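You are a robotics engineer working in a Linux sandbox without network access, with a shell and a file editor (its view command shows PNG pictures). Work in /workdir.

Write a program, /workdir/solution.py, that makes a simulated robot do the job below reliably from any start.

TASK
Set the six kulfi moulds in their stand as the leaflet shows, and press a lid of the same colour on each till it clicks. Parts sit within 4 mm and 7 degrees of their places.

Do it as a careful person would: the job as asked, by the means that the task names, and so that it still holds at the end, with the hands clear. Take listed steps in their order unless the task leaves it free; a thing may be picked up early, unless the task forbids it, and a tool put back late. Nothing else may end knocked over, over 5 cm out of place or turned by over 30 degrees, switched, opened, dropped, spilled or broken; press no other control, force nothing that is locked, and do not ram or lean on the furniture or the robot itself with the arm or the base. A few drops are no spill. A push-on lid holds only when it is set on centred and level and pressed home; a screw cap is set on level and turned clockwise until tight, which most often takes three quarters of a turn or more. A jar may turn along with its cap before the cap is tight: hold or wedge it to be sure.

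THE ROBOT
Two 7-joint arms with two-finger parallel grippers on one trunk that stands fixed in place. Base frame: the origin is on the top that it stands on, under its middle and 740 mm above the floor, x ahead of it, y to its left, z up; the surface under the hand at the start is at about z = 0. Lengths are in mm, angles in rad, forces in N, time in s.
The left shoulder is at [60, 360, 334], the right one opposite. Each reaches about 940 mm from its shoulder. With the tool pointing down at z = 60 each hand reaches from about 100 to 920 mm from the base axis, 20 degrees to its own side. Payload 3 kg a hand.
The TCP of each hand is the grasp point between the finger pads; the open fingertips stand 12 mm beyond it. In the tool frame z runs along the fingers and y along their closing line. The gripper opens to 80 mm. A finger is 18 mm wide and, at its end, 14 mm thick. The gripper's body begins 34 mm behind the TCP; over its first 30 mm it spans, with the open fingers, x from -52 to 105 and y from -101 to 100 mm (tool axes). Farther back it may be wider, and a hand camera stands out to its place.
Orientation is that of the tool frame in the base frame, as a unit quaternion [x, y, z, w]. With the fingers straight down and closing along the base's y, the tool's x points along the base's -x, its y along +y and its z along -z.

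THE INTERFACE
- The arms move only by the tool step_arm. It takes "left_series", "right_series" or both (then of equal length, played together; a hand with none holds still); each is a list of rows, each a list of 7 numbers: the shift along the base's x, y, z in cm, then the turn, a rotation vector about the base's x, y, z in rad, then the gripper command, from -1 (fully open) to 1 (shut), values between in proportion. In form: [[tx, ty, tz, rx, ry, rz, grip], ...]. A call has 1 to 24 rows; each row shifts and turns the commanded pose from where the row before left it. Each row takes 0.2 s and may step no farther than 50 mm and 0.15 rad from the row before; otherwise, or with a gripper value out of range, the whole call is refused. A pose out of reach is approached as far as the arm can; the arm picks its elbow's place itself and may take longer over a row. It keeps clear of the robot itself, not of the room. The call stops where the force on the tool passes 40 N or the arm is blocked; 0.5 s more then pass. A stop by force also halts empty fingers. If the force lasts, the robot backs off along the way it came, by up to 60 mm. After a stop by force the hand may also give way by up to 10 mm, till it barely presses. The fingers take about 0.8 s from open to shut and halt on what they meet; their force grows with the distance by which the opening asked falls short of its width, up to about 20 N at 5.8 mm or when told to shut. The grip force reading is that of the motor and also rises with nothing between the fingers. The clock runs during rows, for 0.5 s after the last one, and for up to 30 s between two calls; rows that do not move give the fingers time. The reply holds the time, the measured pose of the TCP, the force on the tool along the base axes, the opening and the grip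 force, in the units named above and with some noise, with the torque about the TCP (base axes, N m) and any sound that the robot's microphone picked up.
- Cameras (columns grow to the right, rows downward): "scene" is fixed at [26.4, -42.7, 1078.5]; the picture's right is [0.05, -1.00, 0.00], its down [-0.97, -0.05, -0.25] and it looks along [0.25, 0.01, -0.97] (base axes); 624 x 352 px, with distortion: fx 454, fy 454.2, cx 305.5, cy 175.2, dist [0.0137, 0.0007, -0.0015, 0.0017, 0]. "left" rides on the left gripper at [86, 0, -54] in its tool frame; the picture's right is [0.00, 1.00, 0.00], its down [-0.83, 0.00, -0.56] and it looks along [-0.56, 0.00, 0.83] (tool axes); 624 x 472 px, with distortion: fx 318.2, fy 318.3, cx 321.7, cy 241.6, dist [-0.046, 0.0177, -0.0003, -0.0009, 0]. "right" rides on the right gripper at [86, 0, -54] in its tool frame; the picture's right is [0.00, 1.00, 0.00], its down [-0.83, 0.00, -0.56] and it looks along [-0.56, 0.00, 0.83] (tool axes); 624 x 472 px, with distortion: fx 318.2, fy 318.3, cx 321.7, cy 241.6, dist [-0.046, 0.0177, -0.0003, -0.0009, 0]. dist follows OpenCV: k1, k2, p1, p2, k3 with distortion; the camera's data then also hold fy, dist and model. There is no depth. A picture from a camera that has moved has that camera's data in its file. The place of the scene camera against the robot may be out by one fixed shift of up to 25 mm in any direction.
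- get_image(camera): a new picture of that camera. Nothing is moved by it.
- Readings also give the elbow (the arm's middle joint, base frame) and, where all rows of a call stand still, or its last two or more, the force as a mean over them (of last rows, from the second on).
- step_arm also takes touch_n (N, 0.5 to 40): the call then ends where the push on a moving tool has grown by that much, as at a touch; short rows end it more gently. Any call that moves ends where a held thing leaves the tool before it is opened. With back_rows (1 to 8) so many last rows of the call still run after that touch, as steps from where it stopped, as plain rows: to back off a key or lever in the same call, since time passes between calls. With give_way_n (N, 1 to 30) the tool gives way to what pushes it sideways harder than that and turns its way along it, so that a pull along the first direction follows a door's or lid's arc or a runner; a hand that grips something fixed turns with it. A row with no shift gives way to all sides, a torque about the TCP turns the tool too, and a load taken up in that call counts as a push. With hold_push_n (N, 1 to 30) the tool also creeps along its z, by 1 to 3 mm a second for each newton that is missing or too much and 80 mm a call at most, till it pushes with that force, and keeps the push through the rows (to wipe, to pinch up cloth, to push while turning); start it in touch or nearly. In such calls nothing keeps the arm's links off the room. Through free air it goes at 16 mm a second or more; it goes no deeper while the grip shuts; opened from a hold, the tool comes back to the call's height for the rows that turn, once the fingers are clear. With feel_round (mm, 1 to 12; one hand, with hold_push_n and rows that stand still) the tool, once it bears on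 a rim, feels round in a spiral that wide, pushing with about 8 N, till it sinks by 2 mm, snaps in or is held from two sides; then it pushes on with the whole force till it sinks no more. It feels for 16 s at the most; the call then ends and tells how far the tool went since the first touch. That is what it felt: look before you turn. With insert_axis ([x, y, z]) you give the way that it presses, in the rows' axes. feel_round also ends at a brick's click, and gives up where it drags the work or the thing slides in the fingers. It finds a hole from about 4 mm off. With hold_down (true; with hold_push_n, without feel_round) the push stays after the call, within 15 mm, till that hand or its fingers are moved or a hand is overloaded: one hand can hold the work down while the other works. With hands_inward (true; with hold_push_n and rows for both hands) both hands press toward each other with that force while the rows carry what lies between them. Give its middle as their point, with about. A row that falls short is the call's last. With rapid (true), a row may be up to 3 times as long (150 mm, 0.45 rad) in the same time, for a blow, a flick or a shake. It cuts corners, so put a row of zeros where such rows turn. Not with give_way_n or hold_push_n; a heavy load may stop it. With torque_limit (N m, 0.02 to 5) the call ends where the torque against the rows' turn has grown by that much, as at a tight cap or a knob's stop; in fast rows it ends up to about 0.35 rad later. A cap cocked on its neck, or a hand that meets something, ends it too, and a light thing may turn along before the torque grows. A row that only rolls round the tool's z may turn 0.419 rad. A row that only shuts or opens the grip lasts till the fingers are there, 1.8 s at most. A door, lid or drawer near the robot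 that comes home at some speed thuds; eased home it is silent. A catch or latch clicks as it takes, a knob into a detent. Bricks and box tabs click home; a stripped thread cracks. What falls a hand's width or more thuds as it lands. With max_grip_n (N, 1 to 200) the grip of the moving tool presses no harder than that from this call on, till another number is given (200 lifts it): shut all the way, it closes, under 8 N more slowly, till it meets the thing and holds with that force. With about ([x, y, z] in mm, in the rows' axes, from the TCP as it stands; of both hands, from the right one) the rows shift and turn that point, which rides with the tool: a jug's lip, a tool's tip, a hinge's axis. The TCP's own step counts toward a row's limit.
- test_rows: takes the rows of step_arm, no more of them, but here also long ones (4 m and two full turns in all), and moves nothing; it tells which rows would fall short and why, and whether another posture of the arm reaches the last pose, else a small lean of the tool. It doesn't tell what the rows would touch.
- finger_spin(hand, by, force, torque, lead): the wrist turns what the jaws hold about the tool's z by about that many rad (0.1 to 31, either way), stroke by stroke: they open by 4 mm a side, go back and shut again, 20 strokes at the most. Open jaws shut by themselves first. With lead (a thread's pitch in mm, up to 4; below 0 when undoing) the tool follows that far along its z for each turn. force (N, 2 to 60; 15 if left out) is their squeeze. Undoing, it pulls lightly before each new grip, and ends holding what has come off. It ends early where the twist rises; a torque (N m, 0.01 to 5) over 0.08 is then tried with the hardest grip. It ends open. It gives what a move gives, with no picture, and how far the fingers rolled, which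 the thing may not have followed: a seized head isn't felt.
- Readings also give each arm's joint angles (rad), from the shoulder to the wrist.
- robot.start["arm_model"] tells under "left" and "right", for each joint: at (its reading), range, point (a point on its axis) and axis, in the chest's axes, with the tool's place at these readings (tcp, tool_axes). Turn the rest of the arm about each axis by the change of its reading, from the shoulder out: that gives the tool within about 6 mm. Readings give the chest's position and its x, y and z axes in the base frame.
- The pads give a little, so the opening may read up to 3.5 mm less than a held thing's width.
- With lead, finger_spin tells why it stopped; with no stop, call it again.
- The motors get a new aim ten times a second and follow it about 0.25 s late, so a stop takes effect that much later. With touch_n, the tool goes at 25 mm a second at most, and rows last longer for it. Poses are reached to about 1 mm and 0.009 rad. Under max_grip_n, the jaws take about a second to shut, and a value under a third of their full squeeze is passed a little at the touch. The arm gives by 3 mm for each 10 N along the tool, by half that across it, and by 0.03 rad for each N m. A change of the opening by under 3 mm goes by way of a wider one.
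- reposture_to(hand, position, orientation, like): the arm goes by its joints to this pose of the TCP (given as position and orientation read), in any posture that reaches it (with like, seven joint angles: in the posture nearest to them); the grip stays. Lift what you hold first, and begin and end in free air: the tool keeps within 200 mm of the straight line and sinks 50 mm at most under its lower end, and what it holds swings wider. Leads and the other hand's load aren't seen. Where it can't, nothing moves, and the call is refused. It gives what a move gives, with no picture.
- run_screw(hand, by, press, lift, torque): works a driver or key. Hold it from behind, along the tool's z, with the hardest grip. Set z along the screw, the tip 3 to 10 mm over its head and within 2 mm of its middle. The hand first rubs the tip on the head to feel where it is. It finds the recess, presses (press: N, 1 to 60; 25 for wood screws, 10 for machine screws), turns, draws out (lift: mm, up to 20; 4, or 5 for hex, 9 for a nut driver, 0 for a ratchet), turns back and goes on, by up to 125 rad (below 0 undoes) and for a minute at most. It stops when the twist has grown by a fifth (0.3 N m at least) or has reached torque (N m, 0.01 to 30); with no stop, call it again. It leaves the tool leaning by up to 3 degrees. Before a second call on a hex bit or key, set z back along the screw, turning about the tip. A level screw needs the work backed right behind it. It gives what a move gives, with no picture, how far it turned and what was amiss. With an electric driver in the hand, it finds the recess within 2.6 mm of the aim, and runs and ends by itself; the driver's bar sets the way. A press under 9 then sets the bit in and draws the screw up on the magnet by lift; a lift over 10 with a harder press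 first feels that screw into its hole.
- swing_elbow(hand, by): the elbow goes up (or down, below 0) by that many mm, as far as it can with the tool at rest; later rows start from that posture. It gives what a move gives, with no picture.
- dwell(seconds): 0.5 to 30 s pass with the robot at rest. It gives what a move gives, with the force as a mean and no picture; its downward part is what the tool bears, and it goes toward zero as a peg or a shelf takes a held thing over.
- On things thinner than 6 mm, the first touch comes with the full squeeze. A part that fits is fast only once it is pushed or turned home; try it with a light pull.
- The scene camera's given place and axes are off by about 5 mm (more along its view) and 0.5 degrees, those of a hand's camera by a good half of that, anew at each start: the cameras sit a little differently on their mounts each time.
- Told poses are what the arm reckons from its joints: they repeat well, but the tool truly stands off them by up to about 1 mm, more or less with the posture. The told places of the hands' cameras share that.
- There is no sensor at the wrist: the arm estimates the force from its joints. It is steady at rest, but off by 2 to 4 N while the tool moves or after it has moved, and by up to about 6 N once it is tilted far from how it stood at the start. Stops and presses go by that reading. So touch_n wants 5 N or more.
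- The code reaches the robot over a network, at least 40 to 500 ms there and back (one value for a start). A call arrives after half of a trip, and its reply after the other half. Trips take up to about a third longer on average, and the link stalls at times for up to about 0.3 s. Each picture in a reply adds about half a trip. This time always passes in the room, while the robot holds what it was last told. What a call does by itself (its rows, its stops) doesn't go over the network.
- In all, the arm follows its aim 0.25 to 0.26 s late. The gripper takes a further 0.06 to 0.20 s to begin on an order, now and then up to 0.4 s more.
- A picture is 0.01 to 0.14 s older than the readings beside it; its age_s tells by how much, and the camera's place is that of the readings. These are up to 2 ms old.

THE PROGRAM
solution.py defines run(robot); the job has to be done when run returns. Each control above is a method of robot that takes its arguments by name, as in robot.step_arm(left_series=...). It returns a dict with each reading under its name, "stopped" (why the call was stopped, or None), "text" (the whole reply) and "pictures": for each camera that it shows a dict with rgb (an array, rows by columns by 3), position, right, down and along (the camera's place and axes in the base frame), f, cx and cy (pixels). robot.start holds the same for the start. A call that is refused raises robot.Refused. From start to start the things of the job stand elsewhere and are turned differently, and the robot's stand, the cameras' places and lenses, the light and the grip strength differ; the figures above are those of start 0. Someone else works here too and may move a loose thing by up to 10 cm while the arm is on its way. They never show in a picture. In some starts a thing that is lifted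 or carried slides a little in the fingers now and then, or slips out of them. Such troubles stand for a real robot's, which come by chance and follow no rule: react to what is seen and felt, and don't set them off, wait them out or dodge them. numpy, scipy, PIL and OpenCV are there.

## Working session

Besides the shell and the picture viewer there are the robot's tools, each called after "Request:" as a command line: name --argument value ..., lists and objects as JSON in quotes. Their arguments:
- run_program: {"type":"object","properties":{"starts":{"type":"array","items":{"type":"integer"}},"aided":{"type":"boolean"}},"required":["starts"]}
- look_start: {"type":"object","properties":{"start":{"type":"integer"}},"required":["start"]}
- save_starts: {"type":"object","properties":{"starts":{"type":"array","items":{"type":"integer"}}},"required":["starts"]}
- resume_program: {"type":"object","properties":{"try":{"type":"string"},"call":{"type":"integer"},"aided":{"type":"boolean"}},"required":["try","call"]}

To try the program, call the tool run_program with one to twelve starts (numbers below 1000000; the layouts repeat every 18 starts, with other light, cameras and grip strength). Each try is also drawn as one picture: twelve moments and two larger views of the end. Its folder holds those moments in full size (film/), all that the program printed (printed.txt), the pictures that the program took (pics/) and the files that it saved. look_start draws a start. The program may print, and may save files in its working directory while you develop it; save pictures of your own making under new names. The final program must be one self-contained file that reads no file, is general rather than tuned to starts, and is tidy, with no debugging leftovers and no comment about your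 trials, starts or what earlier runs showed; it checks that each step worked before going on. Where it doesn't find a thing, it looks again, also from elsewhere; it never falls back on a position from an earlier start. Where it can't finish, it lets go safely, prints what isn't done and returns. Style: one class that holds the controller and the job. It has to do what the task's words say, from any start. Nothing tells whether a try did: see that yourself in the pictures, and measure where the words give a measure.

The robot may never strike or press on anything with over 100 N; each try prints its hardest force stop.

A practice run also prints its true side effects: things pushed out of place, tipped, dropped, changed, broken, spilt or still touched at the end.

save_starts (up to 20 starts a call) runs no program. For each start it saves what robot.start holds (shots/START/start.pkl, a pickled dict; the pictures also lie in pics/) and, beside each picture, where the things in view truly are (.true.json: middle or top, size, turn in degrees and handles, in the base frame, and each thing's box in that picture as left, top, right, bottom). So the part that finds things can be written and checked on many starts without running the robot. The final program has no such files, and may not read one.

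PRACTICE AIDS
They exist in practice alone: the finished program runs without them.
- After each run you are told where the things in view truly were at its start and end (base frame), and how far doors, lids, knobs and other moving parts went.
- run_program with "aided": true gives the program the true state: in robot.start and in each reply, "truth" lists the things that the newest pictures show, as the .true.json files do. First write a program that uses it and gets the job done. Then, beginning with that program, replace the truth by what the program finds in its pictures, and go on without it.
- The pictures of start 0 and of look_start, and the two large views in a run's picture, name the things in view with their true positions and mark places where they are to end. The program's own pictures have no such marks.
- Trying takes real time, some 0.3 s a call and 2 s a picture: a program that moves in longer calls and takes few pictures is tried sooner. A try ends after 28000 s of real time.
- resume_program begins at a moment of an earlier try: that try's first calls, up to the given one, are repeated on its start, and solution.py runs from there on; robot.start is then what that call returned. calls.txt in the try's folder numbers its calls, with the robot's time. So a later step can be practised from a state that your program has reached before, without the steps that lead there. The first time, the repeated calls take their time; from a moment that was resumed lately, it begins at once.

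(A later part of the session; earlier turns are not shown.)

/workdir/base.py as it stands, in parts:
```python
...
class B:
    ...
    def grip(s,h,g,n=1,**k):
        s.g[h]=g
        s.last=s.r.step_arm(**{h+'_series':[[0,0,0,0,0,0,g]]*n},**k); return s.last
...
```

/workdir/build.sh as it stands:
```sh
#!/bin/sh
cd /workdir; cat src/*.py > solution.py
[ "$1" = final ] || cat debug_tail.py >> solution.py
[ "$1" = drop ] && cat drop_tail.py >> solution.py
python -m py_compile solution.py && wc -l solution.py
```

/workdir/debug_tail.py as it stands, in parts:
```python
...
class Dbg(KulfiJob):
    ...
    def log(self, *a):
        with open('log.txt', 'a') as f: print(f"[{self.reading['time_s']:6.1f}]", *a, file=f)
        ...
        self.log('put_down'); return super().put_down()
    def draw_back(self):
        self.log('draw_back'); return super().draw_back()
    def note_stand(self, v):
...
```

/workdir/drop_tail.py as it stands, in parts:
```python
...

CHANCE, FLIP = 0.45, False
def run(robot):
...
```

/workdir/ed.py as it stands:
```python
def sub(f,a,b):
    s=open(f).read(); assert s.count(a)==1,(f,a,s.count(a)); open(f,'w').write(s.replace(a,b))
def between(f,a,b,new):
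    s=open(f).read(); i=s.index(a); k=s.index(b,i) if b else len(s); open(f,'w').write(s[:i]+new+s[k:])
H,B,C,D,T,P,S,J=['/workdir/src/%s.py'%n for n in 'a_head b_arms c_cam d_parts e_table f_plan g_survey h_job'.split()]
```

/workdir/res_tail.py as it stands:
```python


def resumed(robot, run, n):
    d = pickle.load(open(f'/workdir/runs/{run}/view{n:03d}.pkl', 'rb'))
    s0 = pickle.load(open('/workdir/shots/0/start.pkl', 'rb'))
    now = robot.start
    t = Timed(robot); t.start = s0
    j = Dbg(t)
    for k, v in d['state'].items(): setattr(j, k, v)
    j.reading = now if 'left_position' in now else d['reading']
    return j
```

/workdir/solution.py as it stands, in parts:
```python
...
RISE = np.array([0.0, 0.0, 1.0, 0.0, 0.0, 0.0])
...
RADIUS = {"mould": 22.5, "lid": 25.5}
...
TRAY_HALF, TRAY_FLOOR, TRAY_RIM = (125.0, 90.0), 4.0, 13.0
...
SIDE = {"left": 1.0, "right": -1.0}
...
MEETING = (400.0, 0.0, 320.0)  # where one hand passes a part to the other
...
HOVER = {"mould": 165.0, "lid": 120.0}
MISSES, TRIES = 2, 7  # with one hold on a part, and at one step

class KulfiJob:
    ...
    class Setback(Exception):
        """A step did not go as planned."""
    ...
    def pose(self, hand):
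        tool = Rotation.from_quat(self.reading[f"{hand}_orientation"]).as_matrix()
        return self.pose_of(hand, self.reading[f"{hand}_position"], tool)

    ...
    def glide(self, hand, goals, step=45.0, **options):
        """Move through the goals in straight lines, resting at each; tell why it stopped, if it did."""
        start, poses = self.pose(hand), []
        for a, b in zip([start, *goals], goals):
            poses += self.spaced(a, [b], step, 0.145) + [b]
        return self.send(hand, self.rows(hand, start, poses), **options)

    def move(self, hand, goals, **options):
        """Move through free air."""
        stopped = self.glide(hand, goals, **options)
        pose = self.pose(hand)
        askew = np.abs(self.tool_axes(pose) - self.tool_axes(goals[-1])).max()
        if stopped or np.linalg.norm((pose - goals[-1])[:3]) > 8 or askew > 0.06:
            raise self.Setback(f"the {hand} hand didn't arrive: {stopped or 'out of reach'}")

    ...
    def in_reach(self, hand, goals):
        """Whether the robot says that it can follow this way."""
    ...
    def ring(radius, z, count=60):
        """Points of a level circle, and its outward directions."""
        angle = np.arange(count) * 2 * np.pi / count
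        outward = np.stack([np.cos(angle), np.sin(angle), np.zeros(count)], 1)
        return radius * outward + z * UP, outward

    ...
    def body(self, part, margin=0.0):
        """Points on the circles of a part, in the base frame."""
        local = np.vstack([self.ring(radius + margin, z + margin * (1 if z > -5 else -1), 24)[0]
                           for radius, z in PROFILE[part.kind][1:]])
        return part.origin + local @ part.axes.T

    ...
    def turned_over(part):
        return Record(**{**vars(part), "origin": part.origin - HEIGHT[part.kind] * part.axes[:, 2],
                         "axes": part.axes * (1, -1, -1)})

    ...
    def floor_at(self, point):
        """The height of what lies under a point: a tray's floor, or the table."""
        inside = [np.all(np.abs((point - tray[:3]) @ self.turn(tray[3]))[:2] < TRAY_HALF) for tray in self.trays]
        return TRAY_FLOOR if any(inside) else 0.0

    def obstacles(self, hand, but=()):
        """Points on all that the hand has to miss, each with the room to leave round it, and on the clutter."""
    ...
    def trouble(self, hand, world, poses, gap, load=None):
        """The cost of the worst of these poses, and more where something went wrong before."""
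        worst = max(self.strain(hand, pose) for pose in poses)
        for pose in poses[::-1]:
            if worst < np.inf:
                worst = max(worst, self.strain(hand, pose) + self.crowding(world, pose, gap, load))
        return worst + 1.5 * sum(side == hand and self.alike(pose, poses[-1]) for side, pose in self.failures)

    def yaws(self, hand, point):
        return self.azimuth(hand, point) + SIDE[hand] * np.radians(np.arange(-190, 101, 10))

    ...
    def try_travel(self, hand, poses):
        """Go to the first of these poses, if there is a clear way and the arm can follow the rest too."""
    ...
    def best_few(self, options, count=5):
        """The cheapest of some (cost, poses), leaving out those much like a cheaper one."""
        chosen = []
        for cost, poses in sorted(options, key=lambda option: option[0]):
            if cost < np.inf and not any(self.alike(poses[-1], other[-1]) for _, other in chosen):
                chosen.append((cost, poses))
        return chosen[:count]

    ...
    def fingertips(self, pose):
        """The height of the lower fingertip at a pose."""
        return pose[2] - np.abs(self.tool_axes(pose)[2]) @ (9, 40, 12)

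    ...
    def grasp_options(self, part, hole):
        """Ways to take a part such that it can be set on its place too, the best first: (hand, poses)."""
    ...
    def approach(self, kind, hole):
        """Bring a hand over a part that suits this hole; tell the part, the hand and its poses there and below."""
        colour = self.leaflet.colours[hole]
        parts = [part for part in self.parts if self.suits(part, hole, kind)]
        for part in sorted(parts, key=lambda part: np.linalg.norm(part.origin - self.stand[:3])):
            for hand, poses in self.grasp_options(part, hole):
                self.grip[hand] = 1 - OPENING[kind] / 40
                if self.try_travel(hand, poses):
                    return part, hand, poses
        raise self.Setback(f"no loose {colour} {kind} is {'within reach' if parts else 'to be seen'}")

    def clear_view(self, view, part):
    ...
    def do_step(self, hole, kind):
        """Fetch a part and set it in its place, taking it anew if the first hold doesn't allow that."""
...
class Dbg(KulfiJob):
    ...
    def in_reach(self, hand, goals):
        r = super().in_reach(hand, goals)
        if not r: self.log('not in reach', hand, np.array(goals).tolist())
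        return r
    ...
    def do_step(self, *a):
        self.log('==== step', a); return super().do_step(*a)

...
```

```bash
cd /workdir && cp -r src src_v4 && python - <<'EOF'
from ed import *
sub(H, 'MISSES, TRIES = 2, 7', 'NUDGE = 60.0  # how far a part is pushed that can\'t be taken where it lies\nMISSES, TRIES = 2, 7')
sub(J, '''        raise self.Setback(f"no loose {colour} {kind} is {'within reach' if parts else 'to be seen'}")
''', '''        if parts:
            self.nudge(parts[0], hole)
        raise self.Setback(f"no loose {colour} {kind} {'could be taken where it lay' if parts else 'is to be seen'}")

    def push_options(self, hand, part, way):
        """Ways to push a part in a direction with shut fingers, unless something blocks it: (cost, poses)."""
        world, others = self.obstacles(hand), self.obstacles(hand, but=[part])
        spine = np.linspace(part.origin, self.turned_over(part).origin, 5)
        room = [others.tree.query(spine + distance * way)[0].min() for distance in np.linspace(0, NUDGE, 7)]
        if min(room) > min(room[0] - 1, RADIUS[part.kind] + 4):
            behind = spine[2] + way * (np.min((self.body(part) - spine[2]) @ way) - 25)
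            for floor, yaw, pitch in itertools.product((self.floor_at(behind), TRAY_RIM),
                                                       self.yaws(hand, behind)[::3], (0.0, 0.3, 0.6)):
                start = np.array([*behind[:2], floor + 18, yaw, pitch, 0.0])
                poses = [start + 130 * RISE, start, start + np.r_[(NUDGE + 12) * way, 0, 0, 0]]
                if self.fingertips(start) < spine[2, 2]:
                    yield self.trouble(hand, world, poses[:2], 0.0) + self.trouble(hand, others, poses[2:], 0.0), poses

    def nudge(self, part, hole):
        """Push a part a little way, to where there are most ways to take it."""
        pushes, origin = [], part.origin
        for way in self.ring(1, 0, 12)[1]:
            options = [(cost, hand, poses) for hand in SIDE
                       for cost, poses in self.best_few(self.push_options(hand, part, way), 3)]
            if options:
                part.origin = origin + NUDGE * way
                grasps = sum(self.in_reach(hand, poses) for hand, poses in self.grasp_options(part, hole))
                merit = min(grasps, 4) - np.linalg.norm((part.origin - MEETING)[:2]) / 60
                part.origin = origin
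                pushes += [(cost - 2 * merit, hand, poses) for cost, hand, poses in options]
        for _, hand, poses in sorted(pushes, key=lambda push: push[0]):
            self.grip[hand] = 1.0
            if self.try_travel(hand, poses):
                if not self.glide(hand, poses[1:2], step=15.0, touch_n=7):
                    self.glide(hand, poses[2:], step=6.0, touch_n=7)
                self.move(hand, [self.pose(hand) + 130 * RISE], step=25.0)
                return
''')
EOF
cat > x1.py <<'EOF'

def run(robot):
    j = resumed(robot, '028_start93', 45)
    j.robot.start = {**j.robot.start, 'arm_model': robot.start['arm_model']}
    j.clicked = set()
    try:
        j.do_step(3, 'mould')
    except j.Setback as e:
        print(e)
    j.run()
EOF
./build.sh; cat res_tail.py x1.py >> solution.py; awk 'length > 120' src/*.py
```

```text
1527 solution.py
```

Request:
resume_program --try "028_start93" --call 165

```text
start 93: the program ran to its end; ended at 801 s after 270 calls; force stops 0; side effects: none; picture: runs/031_start93/film.png
truly, at the start (base frame, mm): kulfi stand middle [262.0, -57.0, 23.0], turned -1.0 degrees; yellow kulfi mould middle [214.0, 106.0, 39.0], turned -36.0 degrees; green kulfi mould middle [504.0, 336.0, 39.0], turned 63.0 degrees; pink kulfi mould middle [322.0, 131.0, 43.0], turned 90.0 degrees; pink kulfi mould middle [383.0, 249.0, 43.0], turned 14.0 degrees; green kulfi mould middle [401.0, 154.0, 43.0], turned 99.0 degrees; yellow kulfi mould middle [230.0, 238.0, 39.0], turned 27.0 degrees; yellow mould lid middle [481.0, -406.0, 8.0], turned -121.0 degrees; green mould lid middle [436.0, -126.0, 8.0], turned 86.0 degrees; pink mould lid middle [412.0, -323.0, 12.0], turned 162.0 degrees; pink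 mould lid middle [441.0, -35.0, 8.0], turned 134.0 degrees; green mould lid middle [222.0, -326.0, 8.0], turned -112.0 degrees; yellow mould lid middle [379.0, -399.0, 12.0], turned -84.0 degrees; kulfi leaflet middle [641.0, -98.0, 133.0], turned -84.0 degrees; small grey tray middle [360.0, -325.0, 7.0], turned -90.0 degrees; stone mortar middle [700.0, -490.0, 45.0], turned -90.0 degrees
truly, at the end (base frame, mm): kulfi stand middle [262.0, -57.0, 23.0], turned -1.0 degrees; yellow kulfi mould middle [190.0, -18.0, 46.0], turned -16.0 degrees; green kulfi mould middle [262.0, -92.0, 46.0], turned -23.0 degrees; pink kulfi mould middle [334.0, -22.0, 46.0], turned 25.0 degrees; pink kulfi mould middle [188.0, -91.0, 46.0], turned -100.0 degrees; green kulfi mould middle [262.0, -20.0, 46.0], turned 148.0 degrees; yellow kulfi mould middle [332.0, -94.0, 46.0], turned 75.0 degrees; yellow mould lid middle [332.0, -94.0, 82.0], turned 17.0 degrees; green mould lid middle [262.0, -20.0, 82.0], turned -14.0 degrees; pink mould lid middle [188.0, -91.0, 82.0], turned -153.0 degrees; pink mould lid middle [334.0, -22.0, 82.0], turned -176.0 degrees; green mould lid middle [262.0, -92.0, 82.0], turned -158.0 degrees; yellow mould lid middle [190.0, -18.0, 82.0], turned -95.0 degrees; red checked cloth middle [302.0, 520.0, 24.0], its own corners [[383.0, 523.0, 1.0], [331.0, 423.0, 1.0], [215.0, 407.0, 18.0], [347.0, 566.0, 1.0]], 21% lying open; yellow dishcloth middle [490.0, 506.0, 18.0], its own corners [[447.0, 516.0, 6.0], [490.0, 431.0, 1.0], [544.0, 539.0, 6.0], [499.0, 619.0, 2.0]], 25% lying open; small grey tray middle [360.0, -325.0, 7.0], turned -90.0 degrees
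no loose yellow mould could be taken where it lay
At the mould of the front right hole: the mould met something on its way into the hole.
At the lid of the front right hole: the yellow lid isn't where it was.
All six moulds are in the stand with their lids on.
```

```bash
cd /workdir && grep -v "fit_any_way\|not in reach" runs/031_start93/log.txt | cut -c1-230 | grep -v "look [0-9]* \(left\|right\)$" | sed -n 1,110p
```

```text
[ 307.2] ==== step (3, 'mould')
[ 320.8] send left 7 {} [269.6  330.4  160.8   -0.32   0.6    0.  ] F [1.3, 1.6, 1.3] gap 0.0  
[ 326.9] send left 10 {'touch_n': 7} [268.4  330.2   31.8   -0.32   0.6   -0.  ] F [1.5, 1.1, 1.7] gap 0.0  
[ 330.7] send left 13 {'touch_n': 7} [233.7  268.6   30.8   -0.32   0.6   -0.  ] F [0.7, 1.1, -0.3] gap 0.0  
[ 332.8] send left 7 {} [233.9  268.1  160.9   -0.32   0.6   -0.  ] F [0.7, 0.6, -0.7] gap 0.0  
[ 334.8] send left 6 {} [233.2  268.2  359.3   -0.31   0.6   -0.  ] F [0.8, 1.2, 0.1] gap 0.0  
[ 335.9] send right 2 {} [ 390.3 -419.3  360.1   -0.     0.6    0. ] F [-0.6, 1.7, -2.9] gap 64.0  
[ 335.9] draw_back
[ 337.4] send left 1 {} [233.3  268.2  359.2   -0.31   0.6   -0.  ] F [1.2, 0.7, -0.2] gap 59.8  
[ 338.5] send right 1 {} [ 390.3 -419.3  360.1   -0.     0.6    0. ] F [-0.2, 2.0, -3.0] gap 74.0  
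[ 340.5] send left 6 {} [390.2  420.4  349.8   -0.01   0.6   -0.  ] F [0.0, 0.4, -1.3] gap 59.8  
[ 342.0] send left 4 {} [479.7  329.2  350.4    0.     0.25   0.  ] F [-1.5, 2.0, -1.4] gap 59.8  
[ 344.7] send left 8 {} [450.5   59.4  349.8    0.     0.15   0.  ] F [0.2, 2.2, -0.3] gap 59.8  
[ 346.8] send left 5 {} [400.1 140.2 350.7   0.    0.6  -0. ] F [1.8, 0.1, -0.7] gap 59.8  
[ 349.5] send left 8 {} [390.  421.2 349.1   0.    0.6  -0. ] F [1.4, -0.4, 1.7] gap 59.8  
[ 351.4] send right 4 {} [ 480.4  -330.4   350.1    -0.      0.25   -0.  ] F [-0.7, -0.8, -2.0] gap 74.0  
[ 354.1] send right 8 {} [449.8  -59.6  349.5    0.     0.15  -0.  ] F [0.2, -0.5, -0.8] gap 74.0  
[ 356.1] send right 5 {} [ 400.5  -140.4   351.2    -0.01    0.6     0.  ] F [0.6, 1.6, -1.4] gap 74.0  
[ 358.9] send right 8 {} [ 390.  -420.6  349.1    0.     0.6    0. ] F [-1.5, -0.2, -4.0] gap 74.0  
[ 358.9]     stand [261.87 -56.56  46.    -0.03]
[ 358.9] survey 52 [('lid', 'green', [222, -326, 16]), ('lid', 'pink', [411, -322, 20]), ('lid', 'yellow', [378, -399, 20]), ('lid', 'green', [436, -128, 16]), ('lid', 'pink', [440, -37, 16]), ('lid', 'yellow', [479, -405, 16]), (
[ 358.9] ==== step (3, 'mould')
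[ 386.4] send right 17 {} [197.4  220.   164.7    1.19  -0.3   -0.01] F [0.2, -0.8, -0.4] gap 64.0  
[ 386.4]     fetchsight mould yellow [201.29 224.31  18.79   0.     0.08] [215.79 260.49  20.16] sup 0.82 score 0.82 seen 1.00
[ 386.4]     fetchsight mould yellow [201.28 224.3   18.82  -0.     0.  ] [215.78 260.48  20.15] sup 0.82 score 0.82 seen 1.00
[ 393.7] send right 9 {'touch_n': 9} [199.6  219.6   15.6    1.19  -0.29   0.  ] F [1.5, 0.1, -0.4] gap 64.0  
[ 393.7]     fetchsight mould yellow [202.4  225.97  20.43  -0.    -0.09] [216.71 261.93  25.26] sup 0.91 score 0.59 seen 0.79
[ 393.7]     fetchsight mould yellow [202.37 225.89  20.44   0.    -0.  ] [216.68 261.83  25.39] sup 0.89 score 0.58 seen 0.79
[ 396.0] send right 1 {} [199.6  219.6   15.8    1.19  -0.29   0.  ] F [0.7, 0.2, 0.2] gap 38.0  
[ 398.1] send right 7 {} [199.2  218.9  164.5    1.19  -0.29   0.  ] F [-0.4, 0.3, -3.1] gap 38.0  
[ 398.1] put_down
[ 400.7] send right 5 {} [361.8  173.9  123.6    1.23  -0.25   0.  ] F [0.9, -0.6, -2.9] gap 38.0  
[ 400.7]     hold [-3.65  0.19 46.34 -1.74 -0.  ] True
[ 406.3] send right 7 {'touch_n': 9} [378.2  220.4   31.7    1.23  -0.25  -0.  ] F [-0.6, -0.2, -1.5] gap 38.0  
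[ 408.4] send right 7 {'touch_n': 6} [378.4  221.2   19.9    1.23  -0.25  -0.  ] F [-0.1, -0.9, 2.3] gap 38.0  
[ 410.4] send right 1 {} [378.4  221.1   19.9    1.23  -0.25  -0.  ] F [-0.6, -0.6, -1.8] gap 49.0  
[ 412.4] send right 6 {} [378.1  220.9  116.8    1.23  -0.24  -0.  ] F [0.5, -1.5, -0.8] gap 49.0  
[ 417.7] send right 17 {} [ 389.3  -420.3   350.3    -0.      0.59    0.  ] F [-0.5, 1.4, -2.9] gap 49.0  
[ 423.1] send left 22 {} [390.5  253.5  165.1   -1.91  -0.49   0.01] F [-0.2, 1.9, -0.4] gap 63.7  
[ 423.1]     fetchsight mould yellow [379.92 228.08  24.84  -0.01  -0.06] [392.47 264.62  30.18] sup 0.85 score 0.85 seen 1.00
[ 423.1]     fetchsight mould yellow [379.92 228.08  24.85  -0.     0.  ] [392.47 264.62  30.18] sup 0.86 score 0.86 seen 1.00
[ 429.9] send left 8 {'touch_n': 9} [388.2  252.6   28.5   -1.91  -0.49  -0.  ] F [0.5, 0.2, 1.3] gap 63.7  
[ 429.9]     fetchsight mould yellow [379.58 226.54  24.57  -0.     0.1 ] [392.21 263.41  26.12] sup 0.70 score 0.70 seen 0.99
[ 429.9]     fetchsight mould yellow [379.59 226.54  24.6   -0.     0.  ] [392.2  263.41  26.12] sup 0.70 score 0.70 seen 0.99
[ 432.0] send left 1 {} [388.1  252.6   28.5   -1.91  -0.49  -0.  ] F [0.3, 0.0, 1.4] gap 43.4  
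[ 434.1] send left 7 {} [388.5  253.3  165.8   -1.91  -0.49  -0.  ] F [-0.7, 0.2, -3.1] gap 43.4  
[ 439.4] send left 21 {} [333.5  -96.8  165.4   -0.68   1.04  -0.01] F [2.9, 1.4, 0.5] gap 43.1  
[ 439.4]     hold [-3.52  0.14 13.75  1.02 -0.  ] True
[ 439.4]     stand [262.12 -57.23  46.    -0.02]
[ 441.0] send left 2 {} [336.9  -97.3  156.8   -0.68   1.01  -0.  ] F [0.4, 0.8, 2.2] gap 43.1  
[ 442.5] send left 4 {} [336.   -96.7  117.9   -0.68   1.01   0.  ] F [1.9, 0.7, 3.1] gap 43.1  
[ 444.1] send left 9 {'touch_n': 7} [336.3  -97.1  108.4   -0.68   1.01   0.  ] F [1.4, 0.1, 4.7] gap 43.1  stopped in row 4 (left hand): the force on the tool changed by as much as was asked; the commanded pose now lies on the ro
[ 444.1] draw_back
[ 445.6] send left 4 {} [335.9  -97.   175.3   -0.68   1.02  -0.  ] F [0.5, -0.2, -0.9] gap 43.1  
[ 446.9] send right 1 {} [ 389.4  -420.2   350.3    -0.      0.59    0.  ] F [-1.3, 0.0, -2.6] gap 60.0  
[ 450.9] send left 14 {} [390.3 420.5 350.5  -0.    0.6   0. ] F [1.4, 0.4, 1.5] gap 43.1  
[ 452.4] send left 4 {} [449.9  400.2  349.9    0.     0.25  -0.01] F [-0.3, 2.5, 0.1] gap 43.1  
[ 455.1] send left 8 {} [419.8  129.7  349.6   -0.01   0.15   0.  ] F [-0.8, 1.1, 1.0] gap 43.1  
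[ 457.1] send left 5 {} [370.2  209.8  350.4    0.01   0.6    0.  ] F [1.1, -0.2, -0.9] gap 43.1  
[ 459.6] send left 7 {} [359.8  450.1  350.     0.     0.6    0.01] F [-0.2, -1.4, -1.3] gap 43.1  
[ 461.2] send left 2 {} [390.2 420.2 349.8  -0.    0.6  -0. ] F [0.6, 1.9, 0.0] gap 43.1  
[ 462.8] send right 4 {} [ 449.5  -399.8   349.8    -0.      0.25   -0.  ] F [-0.4, -0.9, -1.8] gap 60.0  
[ 465.5] send right 8 {} [ 420.7  -130.5   349.8     0.      0.15    0.  ] F [0.2, -1.4, -0.8] gap 60.0  
[ 467.6] send right 5 {} [ 369.  -210.3  350.5    0.     0.6   -0. ] F [-0.2, 1.3, -1.5] gap 60.0  
[ 470.1] send right 7 {} [ 360.5 -449.3  350.1    0.     0.6   -0. ] F [0.2, 1.0, -2.4] gap 60.0  
[ 471.6] send right 2 {} [ 390.4 -419.3  349.6    0.     0.6   -0. ] F [-0.8, -0.5, -2.0] gap 60.0  
[ 471.6]     stand [262.7  -56.31  46.    -0.03]
[ 471.6] survey 54 [('lid', 'green', [223, -326, 16]), ('lid', 'yellow', [378, -399, 20]), ('lid', 'green', [435, -128, 16]), ('lid', 'pink', [439, -36, 16]), ('lid', 'yellow', [479, -406, 16]), ('lid', 'pink', [411, -324, 20])] [
[ 471.6] ==== step (3, 'mould')
[ 490.0] send left 14 {} [335.3  -97.   163.5   -1.2    1.02  -0.01] F [-0.6, 1.5, 3.6] gap 43.1  
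[ 490.0]     hold [-3.53  0.13 13.87  1.02 -0.  ] True
[ 490.0]     stand [262.21 -57.5   46.    -0.02]
[ 491.6] send left 2 {} [334.9  -98.1  156.6   -1.2    1.02   0.  ] F [-0.2, 1.2, 3.7] gap 43.1  
[ 493.1] send left 4 {} [334.8  -98.5  118.3   -1.2    1.01  -0.01] F [0.3, 2.7, 2.6] gap 43.1  
[ 495.6] send left 9 {'touch_n': 7} [335.5  -98.5   79.6   -1.2    1.01  -0.  ] F [3.2, 0.5, 4.6] gap 43.1  
[ 497.7] send left 7 {'touch_n': 7} [335.6  -99.    71.9   -1.21   1.02  -0.  ] F [1.2, 1.1, 6.3] gap 43.1  stopped in row 7 (left hand): the force on the tool changed by as much as was asked; the commanded pose now lies on the ro
[ 498.8] send left 1 {} [335.6  -98.9   71.8   -1.21   1.02  -0.  ] F [0.6, 1.4, 5.5] gap 54.1  
[ 500.5] send left 5 {} [335.5  -99.   151.7   -1.21   1.02  -0.  ] F [1.6, 0.9, 2.5] gap 54.1  
[ 500.5]     sight_seated mould yellow [334.49 -95.62  84.89]  sup 0.91 score 0.91 seen 1.00
[ 500.5] ==== step (0, 'lid')
[ 512.6] send left 14 {} [390.1 420.3 350.6   0.    0.6   0. ] F [0.0, -1.1, 1.1] gap 54.1  
[ 516.0] send right 11 {} [438.5  -36.4  119.8   -0.18   0.2    0.  ] F [0.4, -1.4, -1.4] gap 68.0  
[ 516.0]     fetchsight lid pink [440.91 -36.27   6.98   0.     0.01] [440.97 -36.28  15.23] sup 0.90 score 0.90 seen 1.00
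[ 516.0]     fetchsight lid pink [440.92 -36.27   6.95   0.    -0.  ] [440.98 -36.28  15.2 ] sup 0.90 score 0.90 seen 1.00
[ 516.0]     sight lid pink [441.01 -36.28  15.02]  sup 0.90 score 0.90 seen 1.00
[ 521.5] send right 7 {'touch_n': 9} [440.5  -36.8   15.5   -0.18   0.2   -0.  ] F [0.3, 0.2, -2.5] gap 68.0  
[ 521.5]     fetchsight lid pink [441.44 -36.     8.43  -0.     0.01] [441.5  -35.97  16.68] sup 0.81 score 0.81 seen 1.00
[ 521.5]     fetchsight lid pink [441.44 -36.     8.43  -0.     0.  ] [441.5  -35.97  16.68] sup 0.81 score 0.81 seen 1.00
[ 521.5]     sight lid pink [441.52 -36.02  16.58]  sup 0.80 score 0.80 seen 1.00
[ 523.5] send right 1 {} [440.5  -37.    15.6   -0.17   0.19  -0.  ] F [1.0, 0.3, -0.7] gap 50.3  
[ 525.5] send right 6 {} [440.7  -37.2  119.6   -0.17   0.2   -0.  ] F [0.8, -0.3, -2.2] gap 50.3  
[ 528.4] send right 8 {} [376.3   12.5  124.8    0.71   0.19  -0.  ] F [0.2, -1.0, -0.5] gap 50.3  
[ 528.4]     hold [0.78 0.06 1.12 0.19 0.  ] True
[ 528.4]     sight_seated mould pink [333.91 -22.41  85.  ]  sup 0.82 score 0.82 seen 1.00
[ 530.6] send right 5 {} [333.6  -22.5  105.4    0.71   0.19   0.  ] F [-1.0, -0.8, -1.3] gap 50.3  
[ 530.6]     hold [0.79 0.08 1.14 0.19 0.  ] True
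[ 532.2] send right 2 {} [333.5  -23.1  103.3    0.71   0.19   0.  ] F [1.1, 0.1, -1.0] gap 50.3  
[ 535.2] send right 11 {'touch_n': 14} [334.1  -22.4   89.3    0.71   0.18   0.  ] F [1.9, -0.4, 0.2] gap 50.3 snap stopped in row 11 (right hand): the force on the tool changed by as much as was asked; the commanded pose now lies
[ 536.3] send right 1 {} [334.1  -22.4   89.2    0.71   0.18   0.  ] F [2.0, 0.0, -1.6] gap 61.3  
[ 537.8] send right 4 {} [334.4  -22.   154.7    0.71   0.18   0.01] F [0.9, -1.0, -2.4] gap 61.3  
[ 537.8]     sight_seated lid pink [334.74 -22.38  90.39]  sup 0.90 score 0.90 seen 1.00
[ 537.8] ==== step (1, 'lid')
[ 550.0] send right 16 {} [ 434.9  -129.2   120.5     2.44   -0.2    -0.01] F [1.1, -0.5, -0.9] gap 68.3  
[ 550.0]     fetchsight lid green [ 435.61 -127.12    6.23    0.06    0.08] [ 436.28 -127.63   14.44] sup 0.80 score 0.80 seen 1.00
[ 550.0]     fetchsight lid green [ 435.61 -127.11    6.2    -0.      0.  ] [ 436.29 -127.61   14.41] sup 0.81 score 0.81 seen 1.00
[ 550.0]     sight lid green [ 435.93 -127.46   16.22]  sup 0.91 score 0.91 seen 1.00
[ 555.5] send right 7 {'touch_n': 9} [ 435.7  -127.     14.8     2.44   -0.2     0.  ] F [0.2, 0.1, -2.1] gap 68.3  
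[ 555.5]     fetchsight lid green [ 436.01 -127.56    8.51   -0.     -0.  ] [ 436.01 -127.53   16.76] sup 0.92 score 0.92 seen 1.00
[ 555.5]     fetchsight lid green [ 436.01 -127.57    8.52   -0.     -0.  ] [ 436.01 -127.53   16.77] sup 0.92 score 0.92 seen 1.00
[ 555.5]     sight lid green [ 435.93 -127.49   16.73]  sup 0.92 score 0.92 seen 1.00
```

View /workdir/runs/031_start93/film.png

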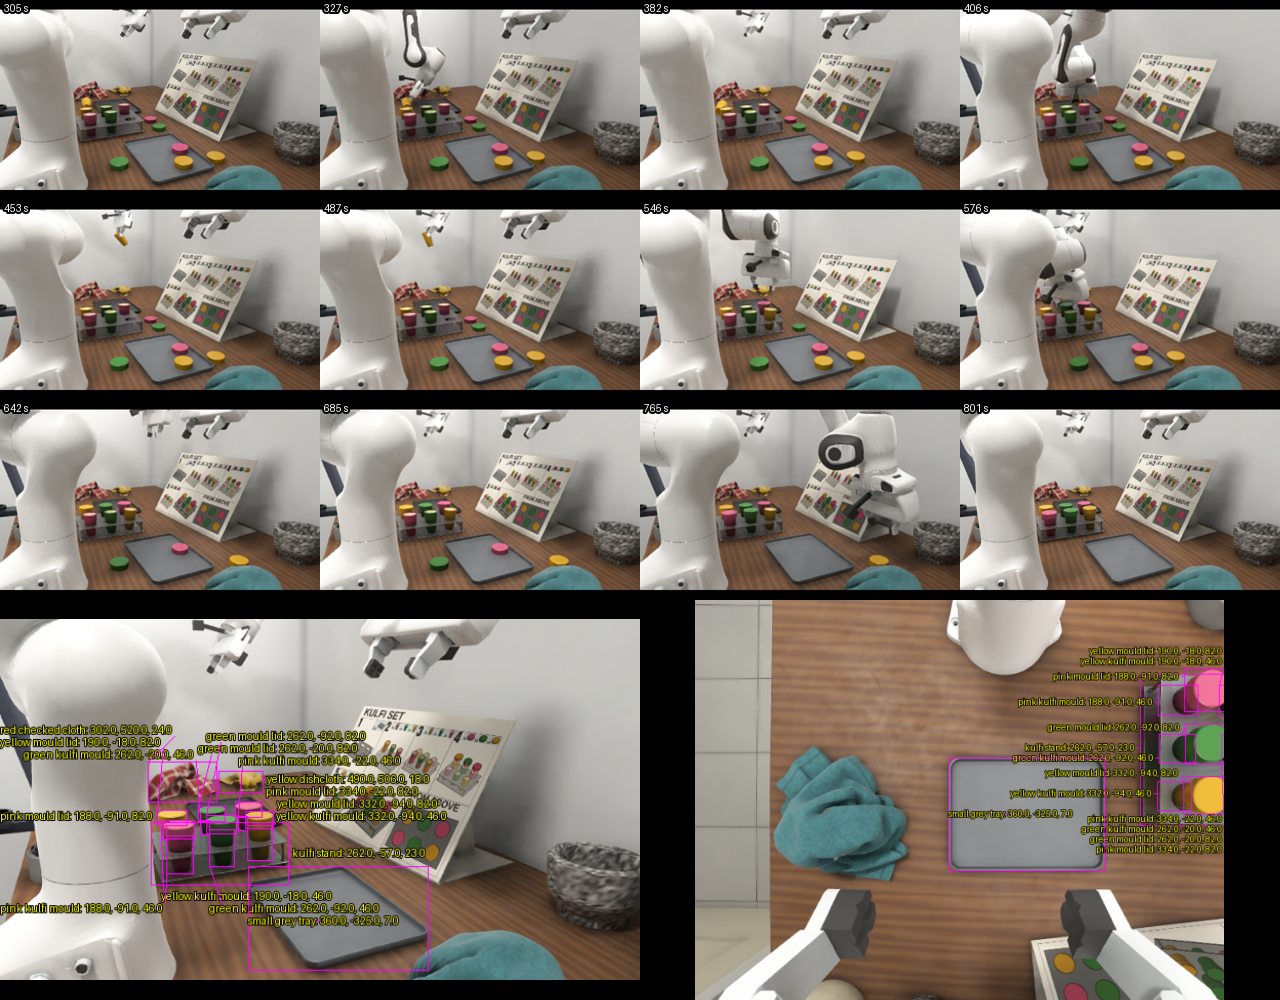

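```bash
cd /workdir && python - <<'EOF'
from ed import *
sub(J, '''                poses = [start + 130 * RISE, start, start + np.r_[(NUDGE + 12) * way, 0, 0, 0]]
                if self.fingertips(start) < spine[2, 2]:
                    yield self.trouble(hand, world, poses[:2], 0.0) + self.trouble(hand, others, poses[2:], 0.0), poses
''', '''                stroke = np.linspace(start, start + np.r_[(NUDGE + 12) * way, 0, 0, 0], 6)
                poses = [start + 130 * RISE, start, stroke[-1]]
                if self.fingertips(start) < spine[2, 2]:
                    yield self.trouble(hand, world, poses[:2], 0.0) + self.trouble(hand, others, stroke, 0.0), poses
''')
sub('/workdir/debug_tail.py', '''    def draw_back(self):
''', '''    def nudge(self, part, hole):
        self.log('NUDGE', part.kind, part.colour, part.origin, part.axes[:, 2]); print('NUDGE', part.kind, part.colour, part.origin, part.axes[:, 2]); return super().nudge(part, hole)
    def draw_back(self):
''')
sub('/workdir/drop_tail.py', 'CHANCE, FLIP = 0.45, False', 'CHANCE, FLIP = 0.5, False')
EOF
./build.sh drop; awk 'length > 120' src/*.py
```

```text
1562 solution.py
```

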